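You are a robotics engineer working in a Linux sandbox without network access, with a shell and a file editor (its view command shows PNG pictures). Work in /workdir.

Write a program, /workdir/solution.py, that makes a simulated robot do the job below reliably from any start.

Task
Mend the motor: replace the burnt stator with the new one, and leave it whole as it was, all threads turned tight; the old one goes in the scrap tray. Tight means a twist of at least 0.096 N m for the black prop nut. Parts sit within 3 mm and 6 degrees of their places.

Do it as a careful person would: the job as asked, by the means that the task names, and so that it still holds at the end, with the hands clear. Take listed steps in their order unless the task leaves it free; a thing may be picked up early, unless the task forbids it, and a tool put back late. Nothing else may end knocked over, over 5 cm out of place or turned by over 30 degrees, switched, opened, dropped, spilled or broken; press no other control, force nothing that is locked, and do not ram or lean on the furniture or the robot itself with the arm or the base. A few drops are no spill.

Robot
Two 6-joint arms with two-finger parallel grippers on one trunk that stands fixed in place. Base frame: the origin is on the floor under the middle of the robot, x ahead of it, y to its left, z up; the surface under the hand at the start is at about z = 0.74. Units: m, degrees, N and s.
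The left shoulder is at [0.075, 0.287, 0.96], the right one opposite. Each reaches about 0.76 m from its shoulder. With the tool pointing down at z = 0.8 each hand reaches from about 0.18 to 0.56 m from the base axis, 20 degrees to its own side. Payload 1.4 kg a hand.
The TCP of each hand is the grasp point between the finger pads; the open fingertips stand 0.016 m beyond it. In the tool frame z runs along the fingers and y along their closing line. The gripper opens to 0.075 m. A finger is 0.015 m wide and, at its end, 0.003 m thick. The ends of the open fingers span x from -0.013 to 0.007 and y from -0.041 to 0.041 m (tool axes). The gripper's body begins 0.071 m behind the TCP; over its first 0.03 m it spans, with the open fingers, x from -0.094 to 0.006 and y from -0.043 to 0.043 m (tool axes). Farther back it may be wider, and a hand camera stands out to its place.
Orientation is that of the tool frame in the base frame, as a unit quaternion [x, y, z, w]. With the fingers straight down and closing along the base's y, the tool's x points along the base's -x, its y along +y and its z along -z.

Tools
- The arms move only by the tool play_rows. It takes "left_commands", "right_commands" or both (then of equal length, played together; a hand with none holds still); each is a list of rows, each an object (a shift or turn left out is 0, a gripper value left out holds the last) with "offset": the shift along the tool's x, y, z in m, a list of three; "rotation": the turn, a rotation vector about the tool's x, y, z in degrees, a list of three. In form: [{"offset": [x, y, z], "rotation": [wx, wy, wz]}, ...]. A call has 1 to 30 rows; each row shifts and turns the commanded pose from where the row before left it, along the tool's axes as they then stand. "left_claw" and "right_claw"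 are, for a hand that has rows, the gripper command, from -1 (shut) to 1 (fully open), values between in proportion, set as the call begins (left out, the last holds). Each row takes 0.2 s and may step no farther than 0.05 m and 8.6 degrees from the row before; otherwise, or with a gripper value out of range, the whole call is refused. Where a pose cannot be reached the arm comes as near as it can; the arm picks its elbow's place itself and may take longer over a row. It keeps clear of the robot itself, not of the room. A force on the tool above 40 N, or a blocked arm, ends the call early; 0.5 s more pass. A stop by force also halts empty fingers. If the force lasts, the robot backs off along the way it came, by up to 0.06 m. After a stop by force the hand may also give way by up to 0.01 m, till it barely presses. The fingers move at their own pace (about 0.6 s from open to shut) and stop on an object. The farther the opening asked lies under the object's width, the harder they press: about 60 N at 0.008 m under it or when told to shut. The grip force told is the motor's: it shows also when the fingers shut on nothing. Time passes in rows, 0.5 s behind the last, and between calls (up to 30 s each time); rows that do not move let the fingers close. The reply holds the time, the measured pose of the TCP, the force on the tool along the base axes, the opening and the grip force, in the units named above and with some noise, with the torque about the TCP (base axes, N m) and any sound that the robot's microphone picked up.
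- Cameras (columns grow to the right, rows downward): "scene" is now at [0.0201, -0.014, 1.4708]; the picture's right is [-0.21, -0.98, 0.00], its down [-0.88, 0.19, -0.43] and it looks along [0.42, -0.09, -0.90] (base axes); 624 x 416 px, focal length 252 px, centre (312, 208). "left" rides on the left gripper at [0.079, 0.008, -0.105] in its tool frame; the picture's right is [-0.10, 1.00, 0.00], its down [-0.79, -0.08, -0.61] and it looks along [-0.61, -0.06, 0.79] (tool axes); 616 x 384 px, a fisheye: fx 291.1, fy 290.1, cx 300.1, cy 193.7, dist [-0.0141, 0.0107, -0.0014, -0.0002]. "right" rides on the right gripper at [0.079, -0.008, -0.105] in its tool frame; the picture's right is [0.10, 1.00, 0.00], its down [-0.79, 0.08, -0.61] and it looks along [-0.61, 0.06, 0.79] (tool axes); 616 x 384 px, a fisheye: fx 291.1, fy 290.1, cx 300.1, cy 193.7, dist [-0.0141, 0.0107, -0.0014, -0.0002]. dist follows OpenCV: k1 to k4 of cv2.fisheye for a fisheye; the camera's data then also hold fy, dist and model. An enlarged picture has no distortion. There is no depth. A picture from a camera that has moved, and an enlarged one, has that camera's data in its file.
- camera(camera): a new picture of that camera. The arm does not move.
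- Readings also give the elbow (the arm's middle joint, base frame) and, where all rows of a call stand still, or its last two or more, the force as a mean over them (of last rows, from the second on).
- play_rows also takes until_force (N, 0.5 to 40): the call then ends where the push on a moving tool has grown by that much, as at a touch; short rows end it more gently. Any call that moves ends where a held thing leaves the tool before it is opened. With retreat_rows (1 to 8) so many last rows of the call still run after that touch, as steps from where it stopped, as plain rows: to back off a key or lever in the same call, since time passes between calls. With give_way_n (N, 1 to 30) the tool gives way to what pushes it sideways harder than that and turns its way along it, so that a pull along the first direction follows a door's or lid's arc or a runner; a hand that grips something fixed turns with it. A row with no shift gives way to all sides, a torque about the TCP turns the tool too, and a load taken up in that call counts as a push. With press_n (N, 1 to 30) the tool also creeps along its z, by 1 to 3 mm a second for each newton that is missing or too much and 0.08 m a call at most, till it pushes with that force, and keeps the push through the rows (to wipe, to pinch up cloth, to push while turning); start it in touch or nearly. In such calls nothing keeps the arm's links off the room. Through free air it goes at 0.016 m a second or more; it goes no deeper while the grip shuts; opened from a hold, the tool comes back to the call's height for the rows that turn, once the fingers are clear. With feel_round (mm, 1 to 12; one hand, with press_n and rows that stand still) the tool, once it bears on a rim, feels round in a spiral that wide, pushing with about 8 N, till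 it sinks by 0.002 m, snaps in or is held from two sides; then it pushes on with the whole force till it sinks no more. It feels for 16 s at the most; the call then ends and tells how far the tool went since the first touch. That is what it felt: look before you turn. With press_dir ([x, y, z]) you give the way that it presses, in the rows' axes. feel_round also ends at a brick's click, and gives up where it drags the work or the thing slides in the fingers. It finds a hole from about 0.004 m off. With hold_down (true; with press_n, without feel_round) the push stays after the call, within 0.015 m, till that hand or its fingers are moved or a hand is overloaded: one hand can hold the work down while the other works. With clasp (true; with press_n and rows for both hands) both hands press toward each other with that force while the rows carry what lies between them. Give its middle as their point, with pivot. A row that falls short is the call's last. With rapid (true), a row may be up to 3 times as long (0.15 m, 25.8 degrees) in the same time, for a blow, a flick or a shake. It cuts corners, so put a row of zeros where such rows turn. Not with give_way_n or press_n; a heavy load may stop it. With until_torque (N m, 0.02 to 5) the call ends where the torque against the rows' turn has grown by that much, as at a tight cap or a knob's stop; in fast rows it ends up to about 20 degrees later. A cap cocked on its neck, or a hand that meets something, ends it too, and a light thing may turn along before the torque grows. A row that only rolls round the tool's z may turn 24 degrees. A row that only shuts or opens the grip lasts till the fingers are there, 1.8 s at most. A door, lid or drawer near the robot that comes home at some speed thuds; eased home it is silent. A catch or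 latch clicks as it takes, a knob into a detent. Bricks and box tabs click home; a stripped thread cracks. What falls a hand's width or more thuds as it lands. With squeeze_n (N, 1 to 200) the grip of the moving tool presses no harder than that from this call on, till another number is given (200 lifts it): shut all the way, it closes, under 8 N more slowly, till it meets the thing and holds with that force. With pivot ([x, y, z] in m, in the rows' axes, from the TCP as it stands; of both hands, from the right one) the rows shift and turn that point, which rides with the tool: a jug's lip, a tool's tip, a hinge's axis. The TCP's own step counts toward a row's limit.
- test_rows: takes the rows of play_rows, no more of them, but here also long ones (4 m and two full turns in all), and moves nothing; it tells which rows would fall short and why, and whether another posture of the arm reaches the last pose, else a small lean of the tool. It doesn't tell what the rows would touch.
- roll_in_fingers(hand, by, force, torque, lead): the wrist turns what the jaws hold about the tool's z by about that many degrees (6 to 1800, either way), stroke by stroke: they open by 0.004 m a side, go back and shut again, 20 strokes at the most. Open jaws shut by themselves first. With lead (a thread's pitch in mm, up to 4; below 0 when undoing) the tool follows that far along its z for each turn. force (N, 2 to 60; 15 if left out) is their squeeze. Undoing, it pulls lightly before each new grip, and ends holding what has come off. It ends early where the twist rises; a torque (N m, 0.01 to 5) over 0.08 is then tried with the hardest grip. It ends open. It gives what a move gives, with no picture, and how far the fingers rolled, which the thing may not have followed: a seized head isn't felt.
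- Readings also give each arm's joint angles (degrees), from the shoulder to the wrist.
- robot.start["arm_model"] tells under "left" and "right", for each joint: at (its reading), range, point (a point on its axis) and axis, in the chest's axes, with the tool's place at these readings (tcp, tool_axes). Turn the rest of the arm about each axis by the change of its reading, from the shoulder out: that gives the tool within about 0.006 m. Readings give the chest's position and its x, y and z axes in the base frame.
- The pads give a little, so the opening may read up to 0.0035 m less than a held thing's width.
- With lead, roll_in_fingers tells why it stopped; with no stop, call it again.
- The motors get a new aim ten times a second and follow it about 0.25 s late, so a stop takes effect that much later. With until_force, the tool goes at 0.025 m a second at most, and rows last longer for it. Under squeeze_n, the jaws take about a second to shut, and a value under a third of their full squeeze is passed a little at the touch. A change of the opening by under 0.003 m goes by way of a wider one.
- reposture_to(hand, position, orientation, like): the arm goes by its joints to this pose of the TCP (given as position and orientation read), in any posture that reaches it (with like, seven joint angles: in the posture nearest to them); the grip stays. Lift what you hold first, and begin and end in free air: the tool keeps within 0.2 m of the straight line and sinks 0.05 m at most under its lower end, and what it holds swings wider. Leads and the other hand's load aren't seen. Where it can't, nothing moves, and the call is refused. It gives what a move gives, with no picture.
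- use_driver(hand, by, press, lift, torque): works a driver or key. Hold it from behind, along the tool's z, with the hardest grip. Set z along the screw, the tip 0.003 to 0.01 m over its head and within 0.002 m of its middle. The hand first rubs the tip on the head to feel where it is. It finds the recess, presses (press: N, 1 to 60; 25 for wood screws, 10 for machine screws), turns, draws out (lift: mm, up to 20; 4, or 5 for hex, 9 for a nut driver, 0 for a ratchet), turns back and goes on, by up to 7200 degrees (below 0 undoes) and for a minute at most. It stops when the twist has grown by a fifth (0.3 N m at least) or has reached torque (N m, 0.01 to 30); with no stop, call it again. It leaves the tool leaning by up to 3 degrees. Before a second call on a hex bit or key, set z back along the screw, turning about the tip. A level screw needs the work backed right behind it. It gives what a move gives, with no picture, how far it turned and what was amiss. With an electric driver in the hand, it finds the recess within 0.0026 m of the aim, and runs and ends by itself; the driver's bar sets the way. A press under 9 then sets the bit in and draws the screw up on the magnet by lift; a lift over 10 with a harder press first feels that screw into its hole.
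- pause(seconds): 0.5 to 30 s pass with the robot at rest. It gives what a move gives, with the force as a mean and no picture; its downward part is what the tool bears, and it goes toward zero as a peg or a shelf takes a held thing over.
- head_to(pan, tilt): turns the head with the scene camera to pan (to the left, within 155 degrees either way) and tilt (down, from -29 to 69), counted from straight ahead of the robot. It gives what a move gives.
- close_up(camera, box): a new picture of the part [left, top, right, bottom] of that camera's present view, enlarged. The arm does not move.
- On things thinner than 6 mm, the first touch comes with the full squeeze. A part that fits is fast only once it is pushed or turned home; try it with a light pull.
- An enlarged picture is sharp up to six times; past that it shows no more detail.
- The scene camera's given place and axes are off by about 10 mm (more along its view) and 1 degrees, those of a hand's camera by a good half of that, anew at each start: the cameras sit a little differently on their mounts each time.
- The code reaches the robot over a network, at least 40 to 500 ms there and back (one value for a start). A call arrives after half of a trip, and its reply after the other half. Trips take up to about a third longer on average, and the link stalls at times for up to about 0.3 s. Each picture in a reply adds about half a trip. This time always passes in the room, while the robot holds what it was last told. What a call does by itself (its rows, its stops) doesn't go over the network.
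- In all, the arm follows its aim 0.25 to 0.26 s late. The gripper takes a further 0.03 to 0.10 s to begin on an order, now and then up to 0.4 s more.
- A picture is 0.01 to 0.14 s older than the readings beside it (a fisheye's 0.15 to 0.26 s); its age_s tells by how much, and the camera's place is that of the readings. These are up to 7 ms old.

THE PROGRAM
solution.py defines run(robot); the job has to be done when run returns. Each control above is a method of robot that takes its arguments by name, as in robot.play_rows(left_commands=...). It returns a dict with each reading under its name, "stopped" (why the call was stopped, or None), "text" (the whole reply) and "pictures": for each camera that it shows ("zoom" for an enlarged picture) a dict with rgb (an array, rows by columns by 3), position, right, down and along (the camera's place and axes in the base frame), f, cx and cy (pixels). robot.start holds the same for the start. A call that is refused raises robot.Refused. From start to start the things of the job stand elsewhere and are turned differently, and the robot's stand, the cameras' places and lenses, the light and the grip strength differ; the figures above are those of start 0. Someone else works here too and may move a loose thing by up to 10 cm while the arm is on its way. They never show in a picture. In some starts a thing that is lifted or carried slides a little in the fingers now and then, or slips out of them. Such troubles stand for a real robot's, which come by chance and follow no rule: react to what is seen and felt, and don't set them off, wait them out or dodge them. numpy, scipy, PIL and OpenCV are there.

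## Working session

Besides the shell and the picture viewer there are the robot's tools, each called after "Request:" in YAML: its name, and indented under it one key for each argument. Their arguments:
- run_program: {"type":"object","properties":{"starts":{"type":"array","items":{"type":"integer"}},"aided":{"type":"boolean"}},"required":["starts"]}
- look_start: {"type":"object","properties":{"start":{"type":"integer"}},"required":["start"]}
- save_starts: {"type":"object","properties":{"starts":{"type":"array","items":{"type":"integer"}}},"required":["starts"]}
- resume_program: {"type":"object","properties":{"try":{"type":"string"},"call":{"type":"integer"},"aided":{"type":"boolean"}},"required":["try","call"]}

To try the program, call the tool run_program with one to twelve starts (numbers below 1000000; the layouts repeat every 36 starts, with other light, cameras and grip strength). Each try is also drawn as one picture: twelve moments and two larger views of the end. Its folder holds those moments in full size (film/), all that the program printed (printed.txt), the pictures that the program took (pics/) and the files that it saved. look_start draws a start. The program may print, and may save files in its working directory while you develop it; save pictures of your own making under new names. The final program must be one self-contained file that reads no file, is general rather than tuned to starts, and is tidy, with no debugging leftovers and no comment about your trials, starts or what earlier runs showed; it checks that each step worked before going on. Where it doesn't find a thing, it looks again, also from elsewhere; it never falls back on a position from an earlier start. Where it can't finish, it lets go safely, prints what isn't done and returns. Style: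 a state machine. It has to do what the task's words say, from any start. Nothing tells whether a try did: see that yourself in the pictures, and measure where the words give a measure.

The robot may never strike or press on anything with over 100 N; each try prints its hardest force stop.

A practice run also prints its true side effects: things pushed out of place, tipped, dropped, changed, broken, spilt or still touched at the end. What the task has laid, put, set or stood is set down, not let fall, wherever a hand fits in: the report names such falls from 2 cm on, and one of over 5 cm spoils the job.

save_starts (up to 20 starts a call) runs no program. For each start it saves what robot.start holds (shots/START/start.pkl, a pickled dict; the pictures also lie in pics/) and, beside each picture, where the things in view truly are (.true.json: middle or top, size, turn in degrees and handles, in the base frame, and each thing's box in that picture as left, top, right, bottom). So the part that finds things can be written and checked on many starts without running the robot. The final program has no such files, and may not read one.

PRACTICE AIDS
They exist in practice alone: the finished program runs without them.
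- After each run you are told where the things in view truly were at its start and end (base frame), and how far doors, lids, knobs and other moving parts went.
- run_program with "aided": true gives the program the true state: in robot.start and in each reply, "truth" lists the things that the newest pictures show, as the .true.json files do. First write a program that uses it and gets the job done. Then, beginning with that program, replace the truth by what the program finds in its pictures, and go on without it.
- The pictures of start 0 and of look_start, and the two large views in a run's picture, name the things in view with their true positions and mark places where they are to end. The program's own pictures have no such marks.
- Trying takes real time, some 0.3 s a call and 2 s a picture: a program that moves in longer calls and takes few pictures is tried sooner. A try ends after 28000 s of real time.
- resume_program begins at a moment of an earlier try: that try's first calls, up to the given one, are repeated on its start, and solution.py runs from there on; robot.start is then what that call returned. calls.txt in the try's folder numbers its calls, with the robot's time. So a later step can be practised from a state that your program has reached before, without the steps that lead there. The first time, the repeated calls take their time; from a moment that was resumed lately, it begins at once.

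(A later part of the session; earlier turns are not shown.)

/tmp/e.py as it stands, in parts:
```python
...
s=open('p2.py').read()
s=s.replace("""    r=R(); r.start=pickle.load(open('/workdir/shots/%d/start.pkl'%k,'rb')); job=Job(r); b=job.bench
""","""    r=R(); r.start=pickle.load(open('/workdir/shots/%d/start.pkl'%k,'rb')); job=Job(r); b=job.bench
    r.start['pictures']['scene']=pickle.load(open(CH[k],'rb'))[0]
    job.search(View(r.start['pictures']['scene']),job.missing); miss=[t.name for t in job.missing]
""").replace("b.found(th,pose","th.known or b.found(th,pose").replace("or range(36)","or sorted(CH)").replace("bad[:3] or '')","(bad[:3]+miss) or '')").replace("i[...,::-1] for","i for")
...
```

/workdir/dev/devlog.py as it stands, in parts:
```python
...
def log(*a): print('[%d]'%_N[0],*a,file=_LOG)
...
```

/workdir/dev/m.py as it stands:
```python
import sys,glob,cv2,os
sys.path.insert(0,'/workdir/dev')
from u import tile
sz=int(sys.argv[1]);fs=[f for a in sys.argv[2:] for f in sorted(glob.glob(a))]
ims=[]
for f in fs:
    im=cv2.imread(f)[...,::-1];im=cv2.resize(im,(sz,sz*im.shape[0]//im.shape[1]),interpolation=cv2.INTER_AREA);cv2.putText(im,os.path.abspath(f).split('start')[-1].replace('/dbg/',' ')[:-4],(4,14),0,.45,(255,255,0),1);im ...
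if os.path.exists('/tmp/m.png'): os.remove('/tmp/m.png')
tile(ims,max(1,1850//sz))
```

View /tmp/m.png

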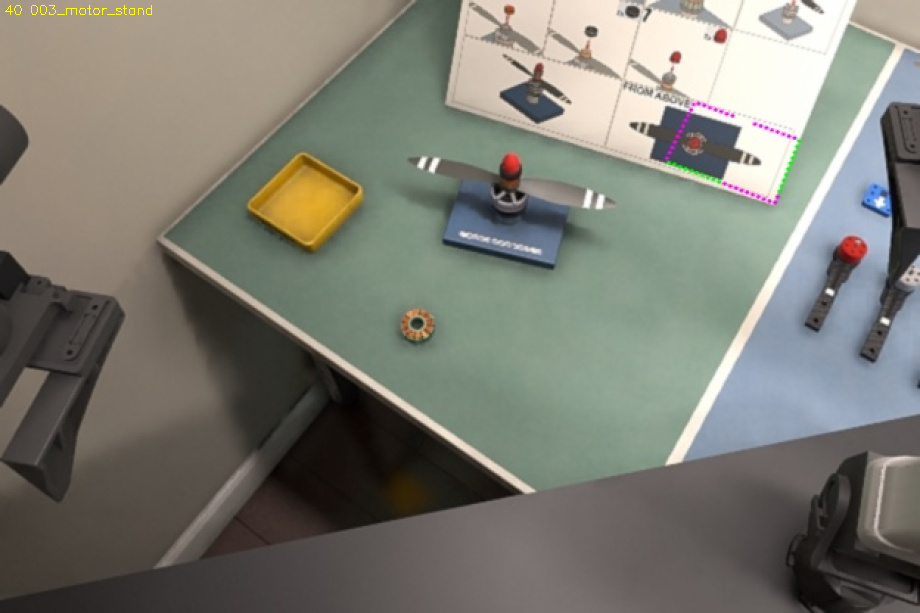

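```bash
cd /workdir/dev; grep -E "recognise scrap|MOVE burnt" ../runs/028_start42/log.txt ../runs/028_start51/log.txt ../runs/028_start36/log.txt | cut -c8-200; grep -h "recognise scrap tray" ../runs/02[678]*/log.txt | grep -v "^\[3\]" | awk '{printf "%s ",$5}'; python3 m.py 460 '../runs/028_start42/dbg/3[27]?_scrap_tray.jpg' '../runs/028_start51/dbg/[23]*_scrap_tray.jpg' '../runs/028_start36/dbg/341_scrap_tray.jpg'
```

```text
/028_start42/log.txt:[3] recognise scrap tray q1.00 c1.00 [616.7 -37.6 739.4] d [-3.3 -0.1 -0.6] yaw 9.9 tilt 0.3
/028_start42/log.txt:[3] recognise scrap tray q0.54 c0.75 [585.4 -40.3 749.5] d [12.9  4.7  9.5] yaw 9.9 tilt 0.2
/028_start42/log.txt:[3] recognise scrap tray q0.45 c0.87 [640.6 -33.  729.4] d [-26.9  -3.  -10.6] yaw 8.8 tilt 0.4
/028_start42/log.txt:[277] MOVE burnt stator right cost 4.97 lean 5 yaws [7, 45] goal [ 0.4    -0.3025  0.74  ] 45
/028_start42/log.txt:[308] MOVE burnt stator right cost 2.74 lean 35 yaws [-15, 10] goal [ 0.6083 -0.0389  0.744 ] 70
/028_start42/log.txt:[326] recognise scrap tray q0.17 c0.57 [603.  -43.4 734.5] d [-13.2  -5.9  -5.5] yaw 11.2 tilt 0.2
/028_start42/log.txt:[332] recognise scrap tray q1.00 c0.97 [611.2 -49.  740.8] d [ 13.7 -14.    0.8] yaw 8.2 tilt 0.5
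/028_start42/log.txt:[332] recognise scrap tray q0.04 c0.32 [562.8  -2.6 743.4] d [2.8 2.4 3.4] yaw 50.2 tilt 0.1
/028_start42/log.txt:[332] recognise scrap tray q0.24 c0.41 [557.8 -58.4 740.6] d [ 5.3 -5.9  0.6] yaw 9.7 tilt 0.1
/028_start42/log.txt:[332] MOVE burnt stator right cost 0.71 lean 36 yaws [-16, 0] goal [0.4275 0.0025 0.74  ] 60
/028_start42/log.txt:[353] MOVE burnt stator right cost 2.54 lean 35 yaws [30, 8] goal [ 0.6042 -0.0496  0.744 ] 38
/028_start42/log.txt:[373] recognise scrap tray q0.48 c0.92 [618.9 -45.3 736.2] d [ 6.7  3.1 -3.8] yaw 9.6 tilt 2.2
/028_start42/log.txt:[379] recognise scrap tray q0.96 c0.97 [611.5 -49.  741.2] d [ 14.  -14.    1.2] yaw 8.6 tilt 0.5
/028_start42/log.txt:[379] recognise scrap tray q0.08 c0.31 [574.2   9.4 740.3] d [-0.8  1.9  0.3] yaw 45.0 tilt 0.1
/028_start42/log.txt:[379] recognise scrap tray q0.14 c0.35 [550.5 -52.1 736. ] d [ 0.5 -7.1 -4. ] yaw 5.0 tilt 0.0
/028_start42/log.txt:[379] MOVE burnt stator right cost 0.67 lean 35 yaws [31, -15] goal [ 0.4    -0.3025  0.74  ] 15
/028_start42/log.txt:[401] MOVE burnt stator right cost 2.60 lean 35 yaws [45, 9] goal [ 0.6051 -0.0494  0.744 ] -21
/028_start42/log.txt:[420] recognise scrap tray q0.26 c0.71 [591.1 -49.4 730.6] d [-21.8  -1.2  -9.4] yaw 10.6 tilt 0.3
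/028_start42/log.txt:[426] recognise scrap tray q0.96 c0.98 [611.6 -49.5 741. ] d [ 14.1 -14.5   1. ] yaw 8.6 tilt 0.5
/028_start42/log.txt:[426] recognise scrap tray q0.08 c0.32 [573.8   7.8 739.6] d [-1.2  0.3 -0.4] yaw 45.1 tilt 0.1
/028_start42/log.txt:[426] recognise scrap tray q0.17 c0.35 [550.4 -52.  736.1] d [ 0.4 -7.  -3.9] yaw 5.1 tilt 0.0
/028_start42/log.txt:[426] MOVE burnt stator right cost 0.67 lean 34 yaws [45, 30] goal [0.4275 0.0025 0.74  ] 0
/028_start42/log.txt:[447] MOVE burnt stator right cost 2.55 lean 35 yaws [1, 9] goal [ 0.6049 -0.0499  0.744 ] 9
/028_start42/log.txt:[466] recognise scrap tray q0.18 c0.55 [594.2 -46.3 731.3] d [-18.6   2.4  -8.7] yaw 11.4 tilt 0.2
/028_start42/log.txt:[472] recognise scrap tray q0.96 c0.97 [612.8 -48.6 740.8] d [ 15.3 -16.1   0.8] yaw 8.4 tilt 0.5
/028_start42/log.txt:[472] recognise scrap tray q0.02 c0.28 [551.8 -14.6 734.4] d [-3.2 -4.6 -5.6] yaw 54.5 tilt 0.2
/028_start42/log.txt:[472] recognise scrap tray q0.12 c0.28 [600.6  17.  743.8] d [ 5.6 -0.5  3.8] yaw 5.4 tilt 0.1
/028_start42/log.txt:[472] MOVE burnt stator right cost 0.66 lean 34 yaws [1, 0] goal [ 0.4    -0.3025  0.74  ] 0
/028_start42/log.txt:[494] MOVE burnt stator right cost 2.58 lean 35 yaws [30, 8] goal [ 0.6059 -0.0492  0.744 ] -22
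/028_start42/log.txt:[511] recognise scrap tray q0.18 c0.64 [605.2 -67.7 731.7] d [ -8.6 -19.6  -8.3] yaw 7.8 tilt 0.2
/028_start42/log.txt:[517] recognise scrap tray q0.96 c0.98 [611.9 -49.5 741.1] d [ 14.4 -14.5   1.1] yaw 8.2 tilt 0.4
/028_start42/log.txt:[517] recognise scrap tray q0.09 c0.31 [577.7  10.3 743.4] d [2.7 2.8 3.4] yaw 45.3 tilt 0.1
/028_start42/log.txt:[517] recognise scrap tray q0.10 c0.36 [552.3 -53.5 737.5] d [ 2.3 -8.5 -2.5] yaw 4.0 tilt 0.1
/028_start42/log.txt:[517] MOVE burnt stator right cost 0.67 lean 35 yaws [30, 30] goal [0.4275 0.0025 0.74  ] 0
/028_start42/log.txt:[538] MOVE burnt stator right cost 2.56 lean 35 yaws [0, 8] goal [ 0.6053 -0.0498  0.744 ] 8
/028_start42/log.txt:[555] recognise scrap tray q0.23 c0.67 [597.7 -67.2 730.1] d [-15.5 -18.5  -9.9] yaw 8.0 tilt 0.3
/028_start51/log.txt:[3] recognise scrap tray q1.00 c0.97 [606.   57.1 733.6] d [ 1.  -0.4 -6.4] yaw 43.4 tilt 0.6
/028_start51/log.txt:[3] recognise scrap tray q0.30 c0.67 [574.7  36.5 744.2] d [7.2 9.  4.2] yaw 35.6 tilt 0.1
/028_start51/log.txt:[3] recognise scrap tray q0.29 c0.63 [633.6  30.5 735.1] d [-8.9  3.  -4.9] yaw 49.0 tilt 0.1
/028_start51/log.txt:[258] MOVE burnt stator right cost 4.45 lean 10 yaws [13, 60] goal [ 0.3525 -0.065   0.74  ] 120
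/028_start51/log.txt:[287] MOVE burnt stator left cost 1.39 lean 30 yaws [-90, -17] goal [0.601  0.0564 0.744 ] -167
/028_start51/log.txt:[292] MOVE burnt stator left cost 1.22 lean 30 yaws [-90, -2] goal [0.601  0.0564 0.744 ] -152
/028_start51/log.txt:[310] recognise scrap tray q0.62 c1.00 [605.8  66.6 742.3] d [ 4.8 10.2  2.3] yaw 45.9 tilt 4.3
/028_start51/log.txt:[312] recognise scrap tray q0.11 c0.52 [569.3  34.  744.2] d [ 6.8 -6.   4.2] yaw 5.1 tilt 0.1
/028_start51/log.txt:[312] recognise scrap tray q0.03 c0.33 [520.9  40.5 745.3] d [ 5.9 -7.   5.3] yaw 39.8 tilt 0.1
/028_start51/log.txt:[316] recognise scrap tray q0.16 c0.73 [595.5  45.  739.7] d [ 3.   7.5 -0.3] yaw 19.6 tilt 0.3
/028_start51/log.txt:[316] recognise scrap tray q0.05 c0.36 [628.5  -0.2 744.9] d [ 6.  -0.2  4.9] yaw 19.7 tilt 0.2
/028_start51/log.txt:[316] recognise scrap tray q0.08 c0.43 [548.5  34.6 743.7] d [3.5 4.6 3.7] yaw 15.7 tilt 0.2
/028_start51/log.txt:[318] MOVE burnt stator left cost 1.07 lean 30 yaws [-89, -60] goal [0.48   0.0475 0.74  ] 150
/028_start51/log.txt:[332] recognise scrap tray q1.00 c0.97 [605.9  57.1 733.5] d [ 0.9 -0.4 -6.5] yaw 43.4 tilt 0.6
/028_start51/log.txt:[332] recognise scrap tray q0.30 c0.63 [576.2  29.7 741. ] d [1.2 9.7 1. ] yaw 50.2 tilt 0.0
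/028_start51/log.txt:[332] recognise scrap tray q0.29 c0.60 [635.3  28.7 735.7] d [-7.2  1.2 -4.3] yaw 49.0 tilt 0.1
/028_start51/log.txt:[332] MOVE burnt stator left cost 1.15 lean 30 yaws [-30, -2] goal [0.6009 0.0564 0.744 ] 178
/028_start51/log.txt:[349] recognise scrap tray q0.68 c1.00 [606.   67.7 742.5] d [ 5.2 11.3  2.5] yaw 46.1 tilt 4.4
/028_start51/log.txt:[363] recognise scrap tray q1.00 c0.96 [607.   57.3 732.3] d [ 2.  -0.2 -7.7] yaw 45.0 tilt 0.9
/028_start51/log.txt:[363] recognise scrap tray q0.33 c0.51 [571.6  25.5 740.2] d [1.6 3.  0.2] yaw 45.3 tilt 0.0
/028_start51/log.txt:[363] recognise scrap tray q0.29 c0.51 [629.7  25.2 737.6] d [-5.3  5.2 -2.4] yaw 36.1 tilt 0.1
/028_start36/log.txt:[3] recognise scrap tray q1.00 c0.98 [529.  110.6 728.8] d [  4.    0.6 -11.2] yaw 45.5 tilt 1.1
/028_start36/log.txt:[3] recognise scrap tray q0.22 c0.74 [499.9  92.5 746.5] d [12.4 12.5  6.5] yaw 40.8 tilt 0.0
/028_start36/log.txt:[3] recognise scrap tray q0.18 c0.51 [560.1  77.4 739.7] d [-2.4 -2.6 -0.3] yaw 53.8 tilt 0.0
/028_start36/log.txt:[270] MOVE burnt stator right cost 4.17 lean -0 yaws [43, 60] goal [ 0.24   -0.1925  0.74  ] 90
/028_start36/log.txt:[298] MOVE burnt stator left cost 0.61 lean 15 yaws [-90, -45] goal [0.5213 0.109  0.744 ] 135
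/028_start36/log.txt:[303] MOVE burnt stator left cost 0.45 lean 10 yaws [-90, -45] goal [0.5213 0.109  0.744 ] 135
/028_start36/log.txt:[324] MOVE burnt stator left cost 0.47 lean 10 yaws [-82, -45] goal [0.5213 0.109  0.744 ] 135
/028_start36/log.txt:[341] recognise scrap tray q0.61 c0.98 [531.5 102.5 742.7] d [10.1 -6.5  2.7] yaw -45.0 tilt 2.0
/028_start36/log.txt:[343] recognise scrap tray q0.16 c0.72 [506.7  97.  741.8] d [6.7 2.  1.8] yaw 9.6 tilt 0.1
/028_start36/log.txt:[343] recognise scrap tray q0.03 c0.41 [519.2  55.8 738.5] d [-3.3  3.3 -1.5] yaw 60.1 tilt 0.0
/028_start36/log.txt:[343] recognise scrap tray q0.00 c0.35 [455.2 112.4 740.1] d [ 0.2 -0.1  0.1] yaw 40.0 tilt 0.0
/028_start36/log.txt:[345] recognise scrap tray q0.20 c0.58 [525.9 122.5 744.7] d [ 13.4 -15.    4.7] yaw 80.9 tilt 0.3
/028_start36/log.txt:[347] recognise scrap tray q0.19 c0.74 [529.8  83.8 736.9] d [ 4.8  3.8 -3.1] yaw 20.9 tilt 0.4
/028_start36/log.txt:[347] recognise scrap tray q0.04 c0.38 [562.7  44.3 744.4] d [7.7 1.8 4.4] yaw 19.4 tilt 0.1
/028_start36/log.txt:[347] recognise scrap tray q0.14 c0.53 [492.3  64.5 749.4] d [14.8 -8.   9.4] yaw 63.8 tilt 0.4
/028_start36/log.txt:[349] MOVE burnt stator left cost 1.37 lean 10 yaws [-87, 0] goal [0.445  0.1575 0.74  ] 180
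/028_start36/log.txt:[364] recognise scrap tray q1.00 c0.99 [529.4 110.6 728.3] d [  4.4   0.6 -11.7] yaw 45.6 tilt 1.2
/028_start36/log.txt:[364] recognise scrap tray q0.24 c0.71 [501.6  89.2 744.7] d [ 6.6 16.7  4.7] yaw 50.7 tilt 0.1
/028_start36/log.txt:[364] recognise scrap tray q0.18 c0.55 [558.5  80.8 738.2] d [-4.   0.8 -1.8] yaw 54.5 tilt 0.0
/028_start36/log.txt:[364] MOVE burnt stator left cost 0.78 lean 15 yaws [-30, -44] goal [0.5214 0.1089 0.744 ] 166
/028_start36/log.txt:[381] recognise scrap tray q0.70 c0.99 [530.2 104.4 742.4] d [ 8.7 -4.5  2.4] yaw -45.2 tilt 2.4
q0.82 q0.91 q0.64 q0.79 q1.00 q0.29 q0.32 q0.91 q0.90 q0.80 q0.76 q1.00 q0.33 q0.07 q1.00 q0.72 q0.72 q0.85 q0.87 q0.61 q0.16 q0.03 q0.00 q0.20 q0.19 q0.04 q0.14 q1.00 q0.24 q0.18 q0.70 q0.93 q0.91 q0.17 q1.00 q0.04 q0.24 q0.48 q0.96 q0.08 q0.14 q0.26 q0.96 q0.08 q0.17 q0.18 q0.96 q0.02 q0.12 q0.18 q0.96 q0.09 q0.10 q0.23 q0.87 q0.82 q0.91 q0.62 q0.11 q0.03 q0.16 q0.05 q0.08 q1.00 q0.30 q0.29 q0.68 q1.00 q0.33 q0.29 q0.90 q0.69 q0.91 q0.21 q0.20 
```

View /tmp/m.png

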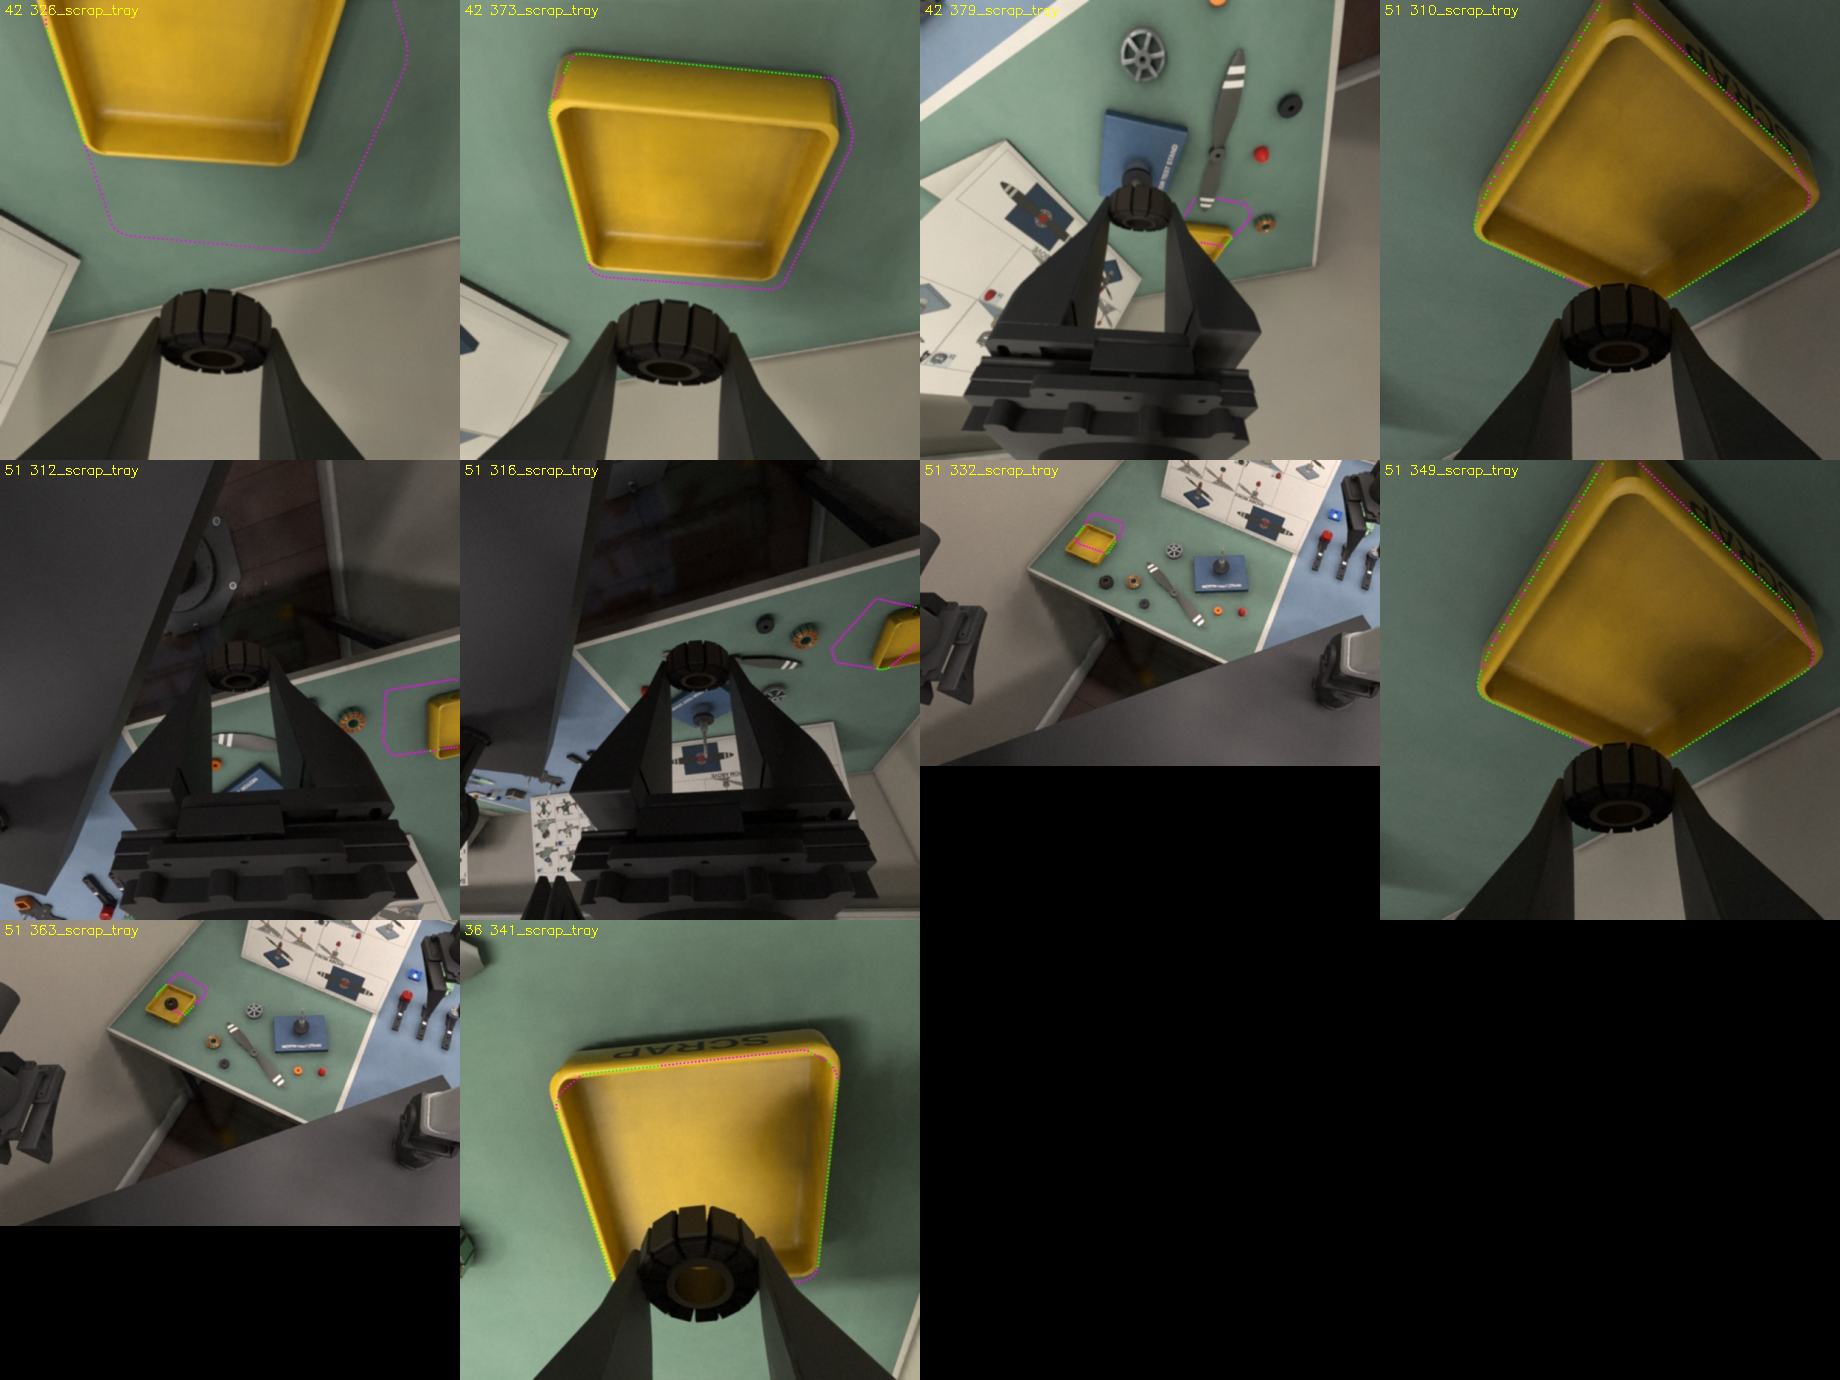

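```bash
cd /workdir/dev; awk '/^\[308\] MOVE/,/^\[327\]/' ../runs/028_start42/log.txt | cut -c1-230 | head -50; tail -8 ../runs/028_start42/log.txt | cut -c1-230
```

```text
[308] MOVE burnt stator right cost 2.74 lean 35 yaws [-15, 10] goal [ 0.6083 -0.0389  0.744 ] 70
[308] STATE pick_up burnt stator cpu 30
 .309 r 18 {'right_claw': 0.328} t 521.1 p [ 394.7 -301.   786.1] lag [-3.1  1.4  0.8] [0.3 0.5 0.7] F [-0.04, -0.48, 0.87] Tz 0.02 w 49.5 0.0 
[310] recognise burnt stator q0.86 c0.99 [ 398.1 -303.3  727. ] d [  0.2  -0.8 -12.7] yaw 43.9 tilt 0.2
 .311 r 6  t 523.4 p [ 395.9 -302.3  756.6] lag [-2.2  0.9  0.9] [0.2 0.4 0.7] F [-0.01, -0.08, 1.15] Tz 0.02 w 49.5 0.0 
 .312 r 6  t 525.2 p [ 396.  -302.6  739.8] lag [-2.1  0.6 -0. ] [0.3 0.4 0.6] F [0.12, 0.17, 0.87] Tz 0.04 w 49.5 0.0 
 .313 r 3  t 526.4 p [ 396.  -303.   737.9] lag [-2.   0.2  0. ] [0.2 0.5 0.7] F [-0.28, 0.3, 0.72] Tz 0.02 w 49.5 0.0 
 .314 r 3  t 527.6 p [ 396.3 -302.4  736. ] lag [-1.7  0.8  0.1] [0.2 0.4 0.7] F [-0.28, 0.72, 0.91] Tz 0.05 w 49.5 0.0 
 .315 r 3  t 528.7 p [ 396.1 -302.9  734.2] lag [-1.8  0.3  0.3] [0.2 0.4 0.7] F [-3.5, 1.15, 7.02] Tz -0.08 w 49.5 0.1 
 .316 r 3  t 529.9 p [ 395.7 -302.6  733.9] lag [-2.2  0.6  2. ] [0.  0.5 0.7] F [-9.19, 0.92, 20.75] Tz 0.11 w 49.5 0.0 
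 .317 r 3  t 531.1 p [ 396.  -303.1  734.4] lag [-1.9  0.1  0.5] [0.  0.4 0.6] F [-6.26, 1.31, 13.17] Tz 0.0 w 49.5 0.1 
[317] floor -1.4
 .318 r 3  t 532.2 p [ 397.1 -303.2  736. ] lag [-0.9  0.  -0.9] [0.  0.2 0.5] F [-0.42, 0.3, 0.1] Tz 0.0 w 49.5 0.0 
[319] recognise burnt stator q0.82 c0.99 [ 398.9 -304.6  726.7] d [ 0.8 -1.3  1.1] yaw 43.7 tilt 1.1
 .320 r 3  t 534.0 p [ 401.6 -304.4  737.8] lag [ 1.8  0.2 -0.6] [ 0.1 -0.2  0.5] F [-0.26, 0.11, -0.76] Tz 0.0 w 49.5 0.1 
 .321 r 3  t 535.2 p [ 399.  -304.6  737.6] lag [ 1.  -0.  -0.9] [0.1 0.  0.5] F [0.95, 0.09, -1.57] Tz 0.04 w 49.5 0.0 
 .322 r 2 {'squeeze_n': 200, 'right_claw': -1.0} t 536.4 p [ 398.8 -304.2  737.6] lag [ 0.8  0.4 -0.9] [0.1 0.  0.6] F [0.25, -0.32, -0.1] Tz 0.01 w 33.7 54.2 
[323]       TRUTH burnt stator [0.392, -0.314] [0.764, 0.78] yaw -135.0 tilt 0
 .323 r 6  t 538.2 p [ 397.7 -303.8  762.1] lag [-0.4  0.8 -1.3] [0.1 0.  0.6] F [-0.07, -0.07, -1.68] Tz 0.01 w 33.7 53.7 
[324] recognise burnt stator q0.87 c0.99 [ 397.2 -303.7  751.2] d [-0.6  0.5 -0. ] yaw 43.8 tilt 0.9
[324] hold [ 0.2 -0.4 10.9] [-59.6 -35.8   0.2]
[324] STATE lay_down burnt stator cpu 31
[325]       TRUTH burnt stator [0.605, -0.038] [0.849, 0.868] yaw -110.0 tilt 4
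 .325 r 24  t 543.9 p [606.3 -40.7 826.3] lag [-2.4 -1.7  1.5] [-0.4  0.4 -0.5] F [1.38, 0.74, -0.49] Tz -0.04 w 33.7 54.2 
[326]       TRUTH burnt stator [0.603, -0.039] [0.846, 0.865] yaw -110.0 tilt 4
[326] recognise scrap tray q0.17 c0.57 [603.  -43.4 734.5] d [-13.2  -5.9  -5.5] yaw 11.2 tilt 0.2
[326] TROUBLE the scrap tray doesn't show where it was
[326] STATE recover burnt stator cpu 31
[326] STATE look_around burnt stator cpu 31
[327]       TRUTH burnt stator [0.296, -0.247] [0.887, 0.934] yaw -97.0 tilt 52
[553] recognise burnt stator q0.83 c1.00 [425.2  -2.6 753.7] d [-0.4  0.2  0.9] yaw 1.0 tilt 0.9
[553] hold [-0.3 -0.1 10. ] [ -1.1 -34.1   0.9]
[553] STATE lay_down burnt stator cpu 83
[554]       TRUTH burnt stator [0.602, -0.049] [0.847, 0.867] yaw -172.0 tilt 5
 .554 r 18  t 939.4 p [604.1 -51.6 826.1] lag [-0.8 -1.6  2.1] [-0.3  0.3 -0.8] F [1.67, 0.78, -0.26] Tz -0.05 w 33.7 54.6 
[555]       TRUTH burnt stator [0.6, -0.05] [0.844, 0.864] yaw -172.0 tilt 4
[555] recognise scrap tray q0.23 c0.67 [597.7 -67.2 730.1] d [-15.5 -18.5  -9.9] yaw 8.0 tilt 0.3
[555] TROUBLE the scrap tray doesn't show where it was
```

```bash
cd /workdir/dev; cat > /tmp/a.py <<'E'
import re,glob,numpy as np
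for f in sorted(glob.glob('/workdir/runs/02[678]*/log.txt')):
    out=[];st=None
    for l in open(f):
        if 'STATE' in l: st=l.split()[2];first=True
        m=re.match(r'\[(\d+)\] recognise (.*?) q(\S+) c\S+ \[(.*?)\] d \[(.*?)\]',l)
        if m and first and (st=='pick_up' or st=='lay_down' and 'tray' in l):
            first=False;p=np.fromstring(m.group(4),sep=' ');d=np.fromstring(m.group(5),sep=' ')
            if p[2]<775: out.append('%s %s(%.0f,%.0f)'%(m.group(2)[:3],m.group(3)[1:],np.hypot(*d[:2]),d[2]))
    print(f.split('/')[3][1:],' '.join(out))
E
python3 /tmp/a.py
```

```text
26_start44 bur .91(10,-6) scr .82(7,-4) new .68(4,1) bel .94(1,-6) pro .97(1,-3) col .96(3,-3) pro .91(4,1) spi .00(3,-3)
26_start50 scr .91(3,3) new .83(3,-1) bel .89(3,-3) pro .96(2,-2) col .99(0,-2) pro .87(5,-2) spi .00(3,-2)
26_start58 bur .91(10,3) scr .64(4,-1) new .83(2,1) bel .87(1,-3) pro .94(3,-2) col .97(3,-3) pro .91(6,-0) spi .00(1,-2)
26_start9 
27_start37 bur .89(6,-2) scr .79(15,0) new .89(9,2) new .90(7,-0) bel .92(2,-4) pro .98(2,-2) col .98(0,-3) pro .97(2,-2) spi .00(3,-1)
27_start39 scr .91(2,3) bur .81(1,-2) scr .90(1,-2)
27_start46 scr .80(5,2) new .69(4,1) new .89(7,4) bel .92(2,-3) pro .96(3,-1) col .96(3,-1) pro .92(3,-2) spi .00(3,-2)
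27_start48 scr .76(3,-0) new .88(7,1) new .86(4,-3) bel .91(1,-3) pro .98(2,-3) col .98(3,-2) pro .94(3,1) pro .89(1,-1) spi .00(5,-2)
27_start61 scr .00(1,-2) new .89(5,-2) bel .94(1,-4) pro .96(1,-3) col .97(2,-2) pro .98(2,-0) spi .99(3,-4)
27_start64 scr .72(4,3) new .85(4,2) bel .89(1,-3) pro .95(1,-1) col .98(1,-2) pro .94(2,-2) spi .00(2,-1)
27_start69 scr .72(10,3) bur .62(25,5) bur .67(25,3) scr .85(4,-0)
27_start9 scr .87(7,-1) new .58(7,-4) new .89(10,1) bel .85(3,0) pro .96(1,-1) col .95(1,-1) pro .89(7,-1) spi .99(3,-2) spi .00(2,1)
28_start36 bur .91(2,5) bur .91(10,6) scr .61(12,3) bur .94(1,-1) scr .70(10,2) new .89(5,1) bel .91(3,-2) pro .96(1,-1) col .01(17,8) col .97(5,3) pro .90(7,-5) spi .00(7,-0)
28_start38 scr .93(7,4) new .88(11,-1) new .79(14,3) bel .86(4,3) pro .95(4,-9) col .98(2,4) pro .93(5,1) spi .00(4,-2)
28_start39 bur .93(9,8)
28_start40 
28_start41 scr .91(6,2) new .76(10,4) bel .92(1,-1) pro .97(3,-1) col .97(3,-1) pro .92(10,3) spi .99(8,4)
28_start42 bur .86(1,-13) scr .17(14,-6) bur .85(3,-4) scr .48(7,-4) bur .87(8,4) scr .26(22,-9) bur .85(4,2) scr .18(19,-9) bur .87(4,2) scr .18(21,-8) bur .86(5,1) scr .23(24,-10)
28_start43 scr .87(9,3) new .89(9,5) bel .90(4,-3) pro .97(1,-4) col .97(1,-5) pro .92(6,2) spi .00(4,-5)
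28_start47 scr .82(7,1) new .84(3,-1) bel .90(3,-1) pro .98(1,-2) col .98(1,-2) pro .94(5,-1) spi .00(2,-1)
28_start49 scr .91(7,2) new .01(25,9) new .88(7,2) bel .93(2,-3) pro .97(3,-2) col .98(0,-1) pro .89(3,2) spi .00(1,-1)
28_start51 bur .91(7,2) scr .62(11,2) bur .92(2,-2) scr .68(12,2) new .77(3,2) bel .88(3,-1) pro .95(3,-3) col .97(1,-1) pro .90(5,-4) spi .00(2,-0)
28_start52 scr .90(5,3) new .82(5,-1) bel .89(2,-2) pro .86(2,-0) col .96(1,-2) pro .90(8,-2)
28_start69 bur .81(9,0) scr .69(18,4) new .87(5,5) new .88(1,-3) bel .10(26,8) bel .94(1,-4) pro .95(2,-2) col .98(3,-4) pro .93(2,-0) spi .00(3,-2)
```

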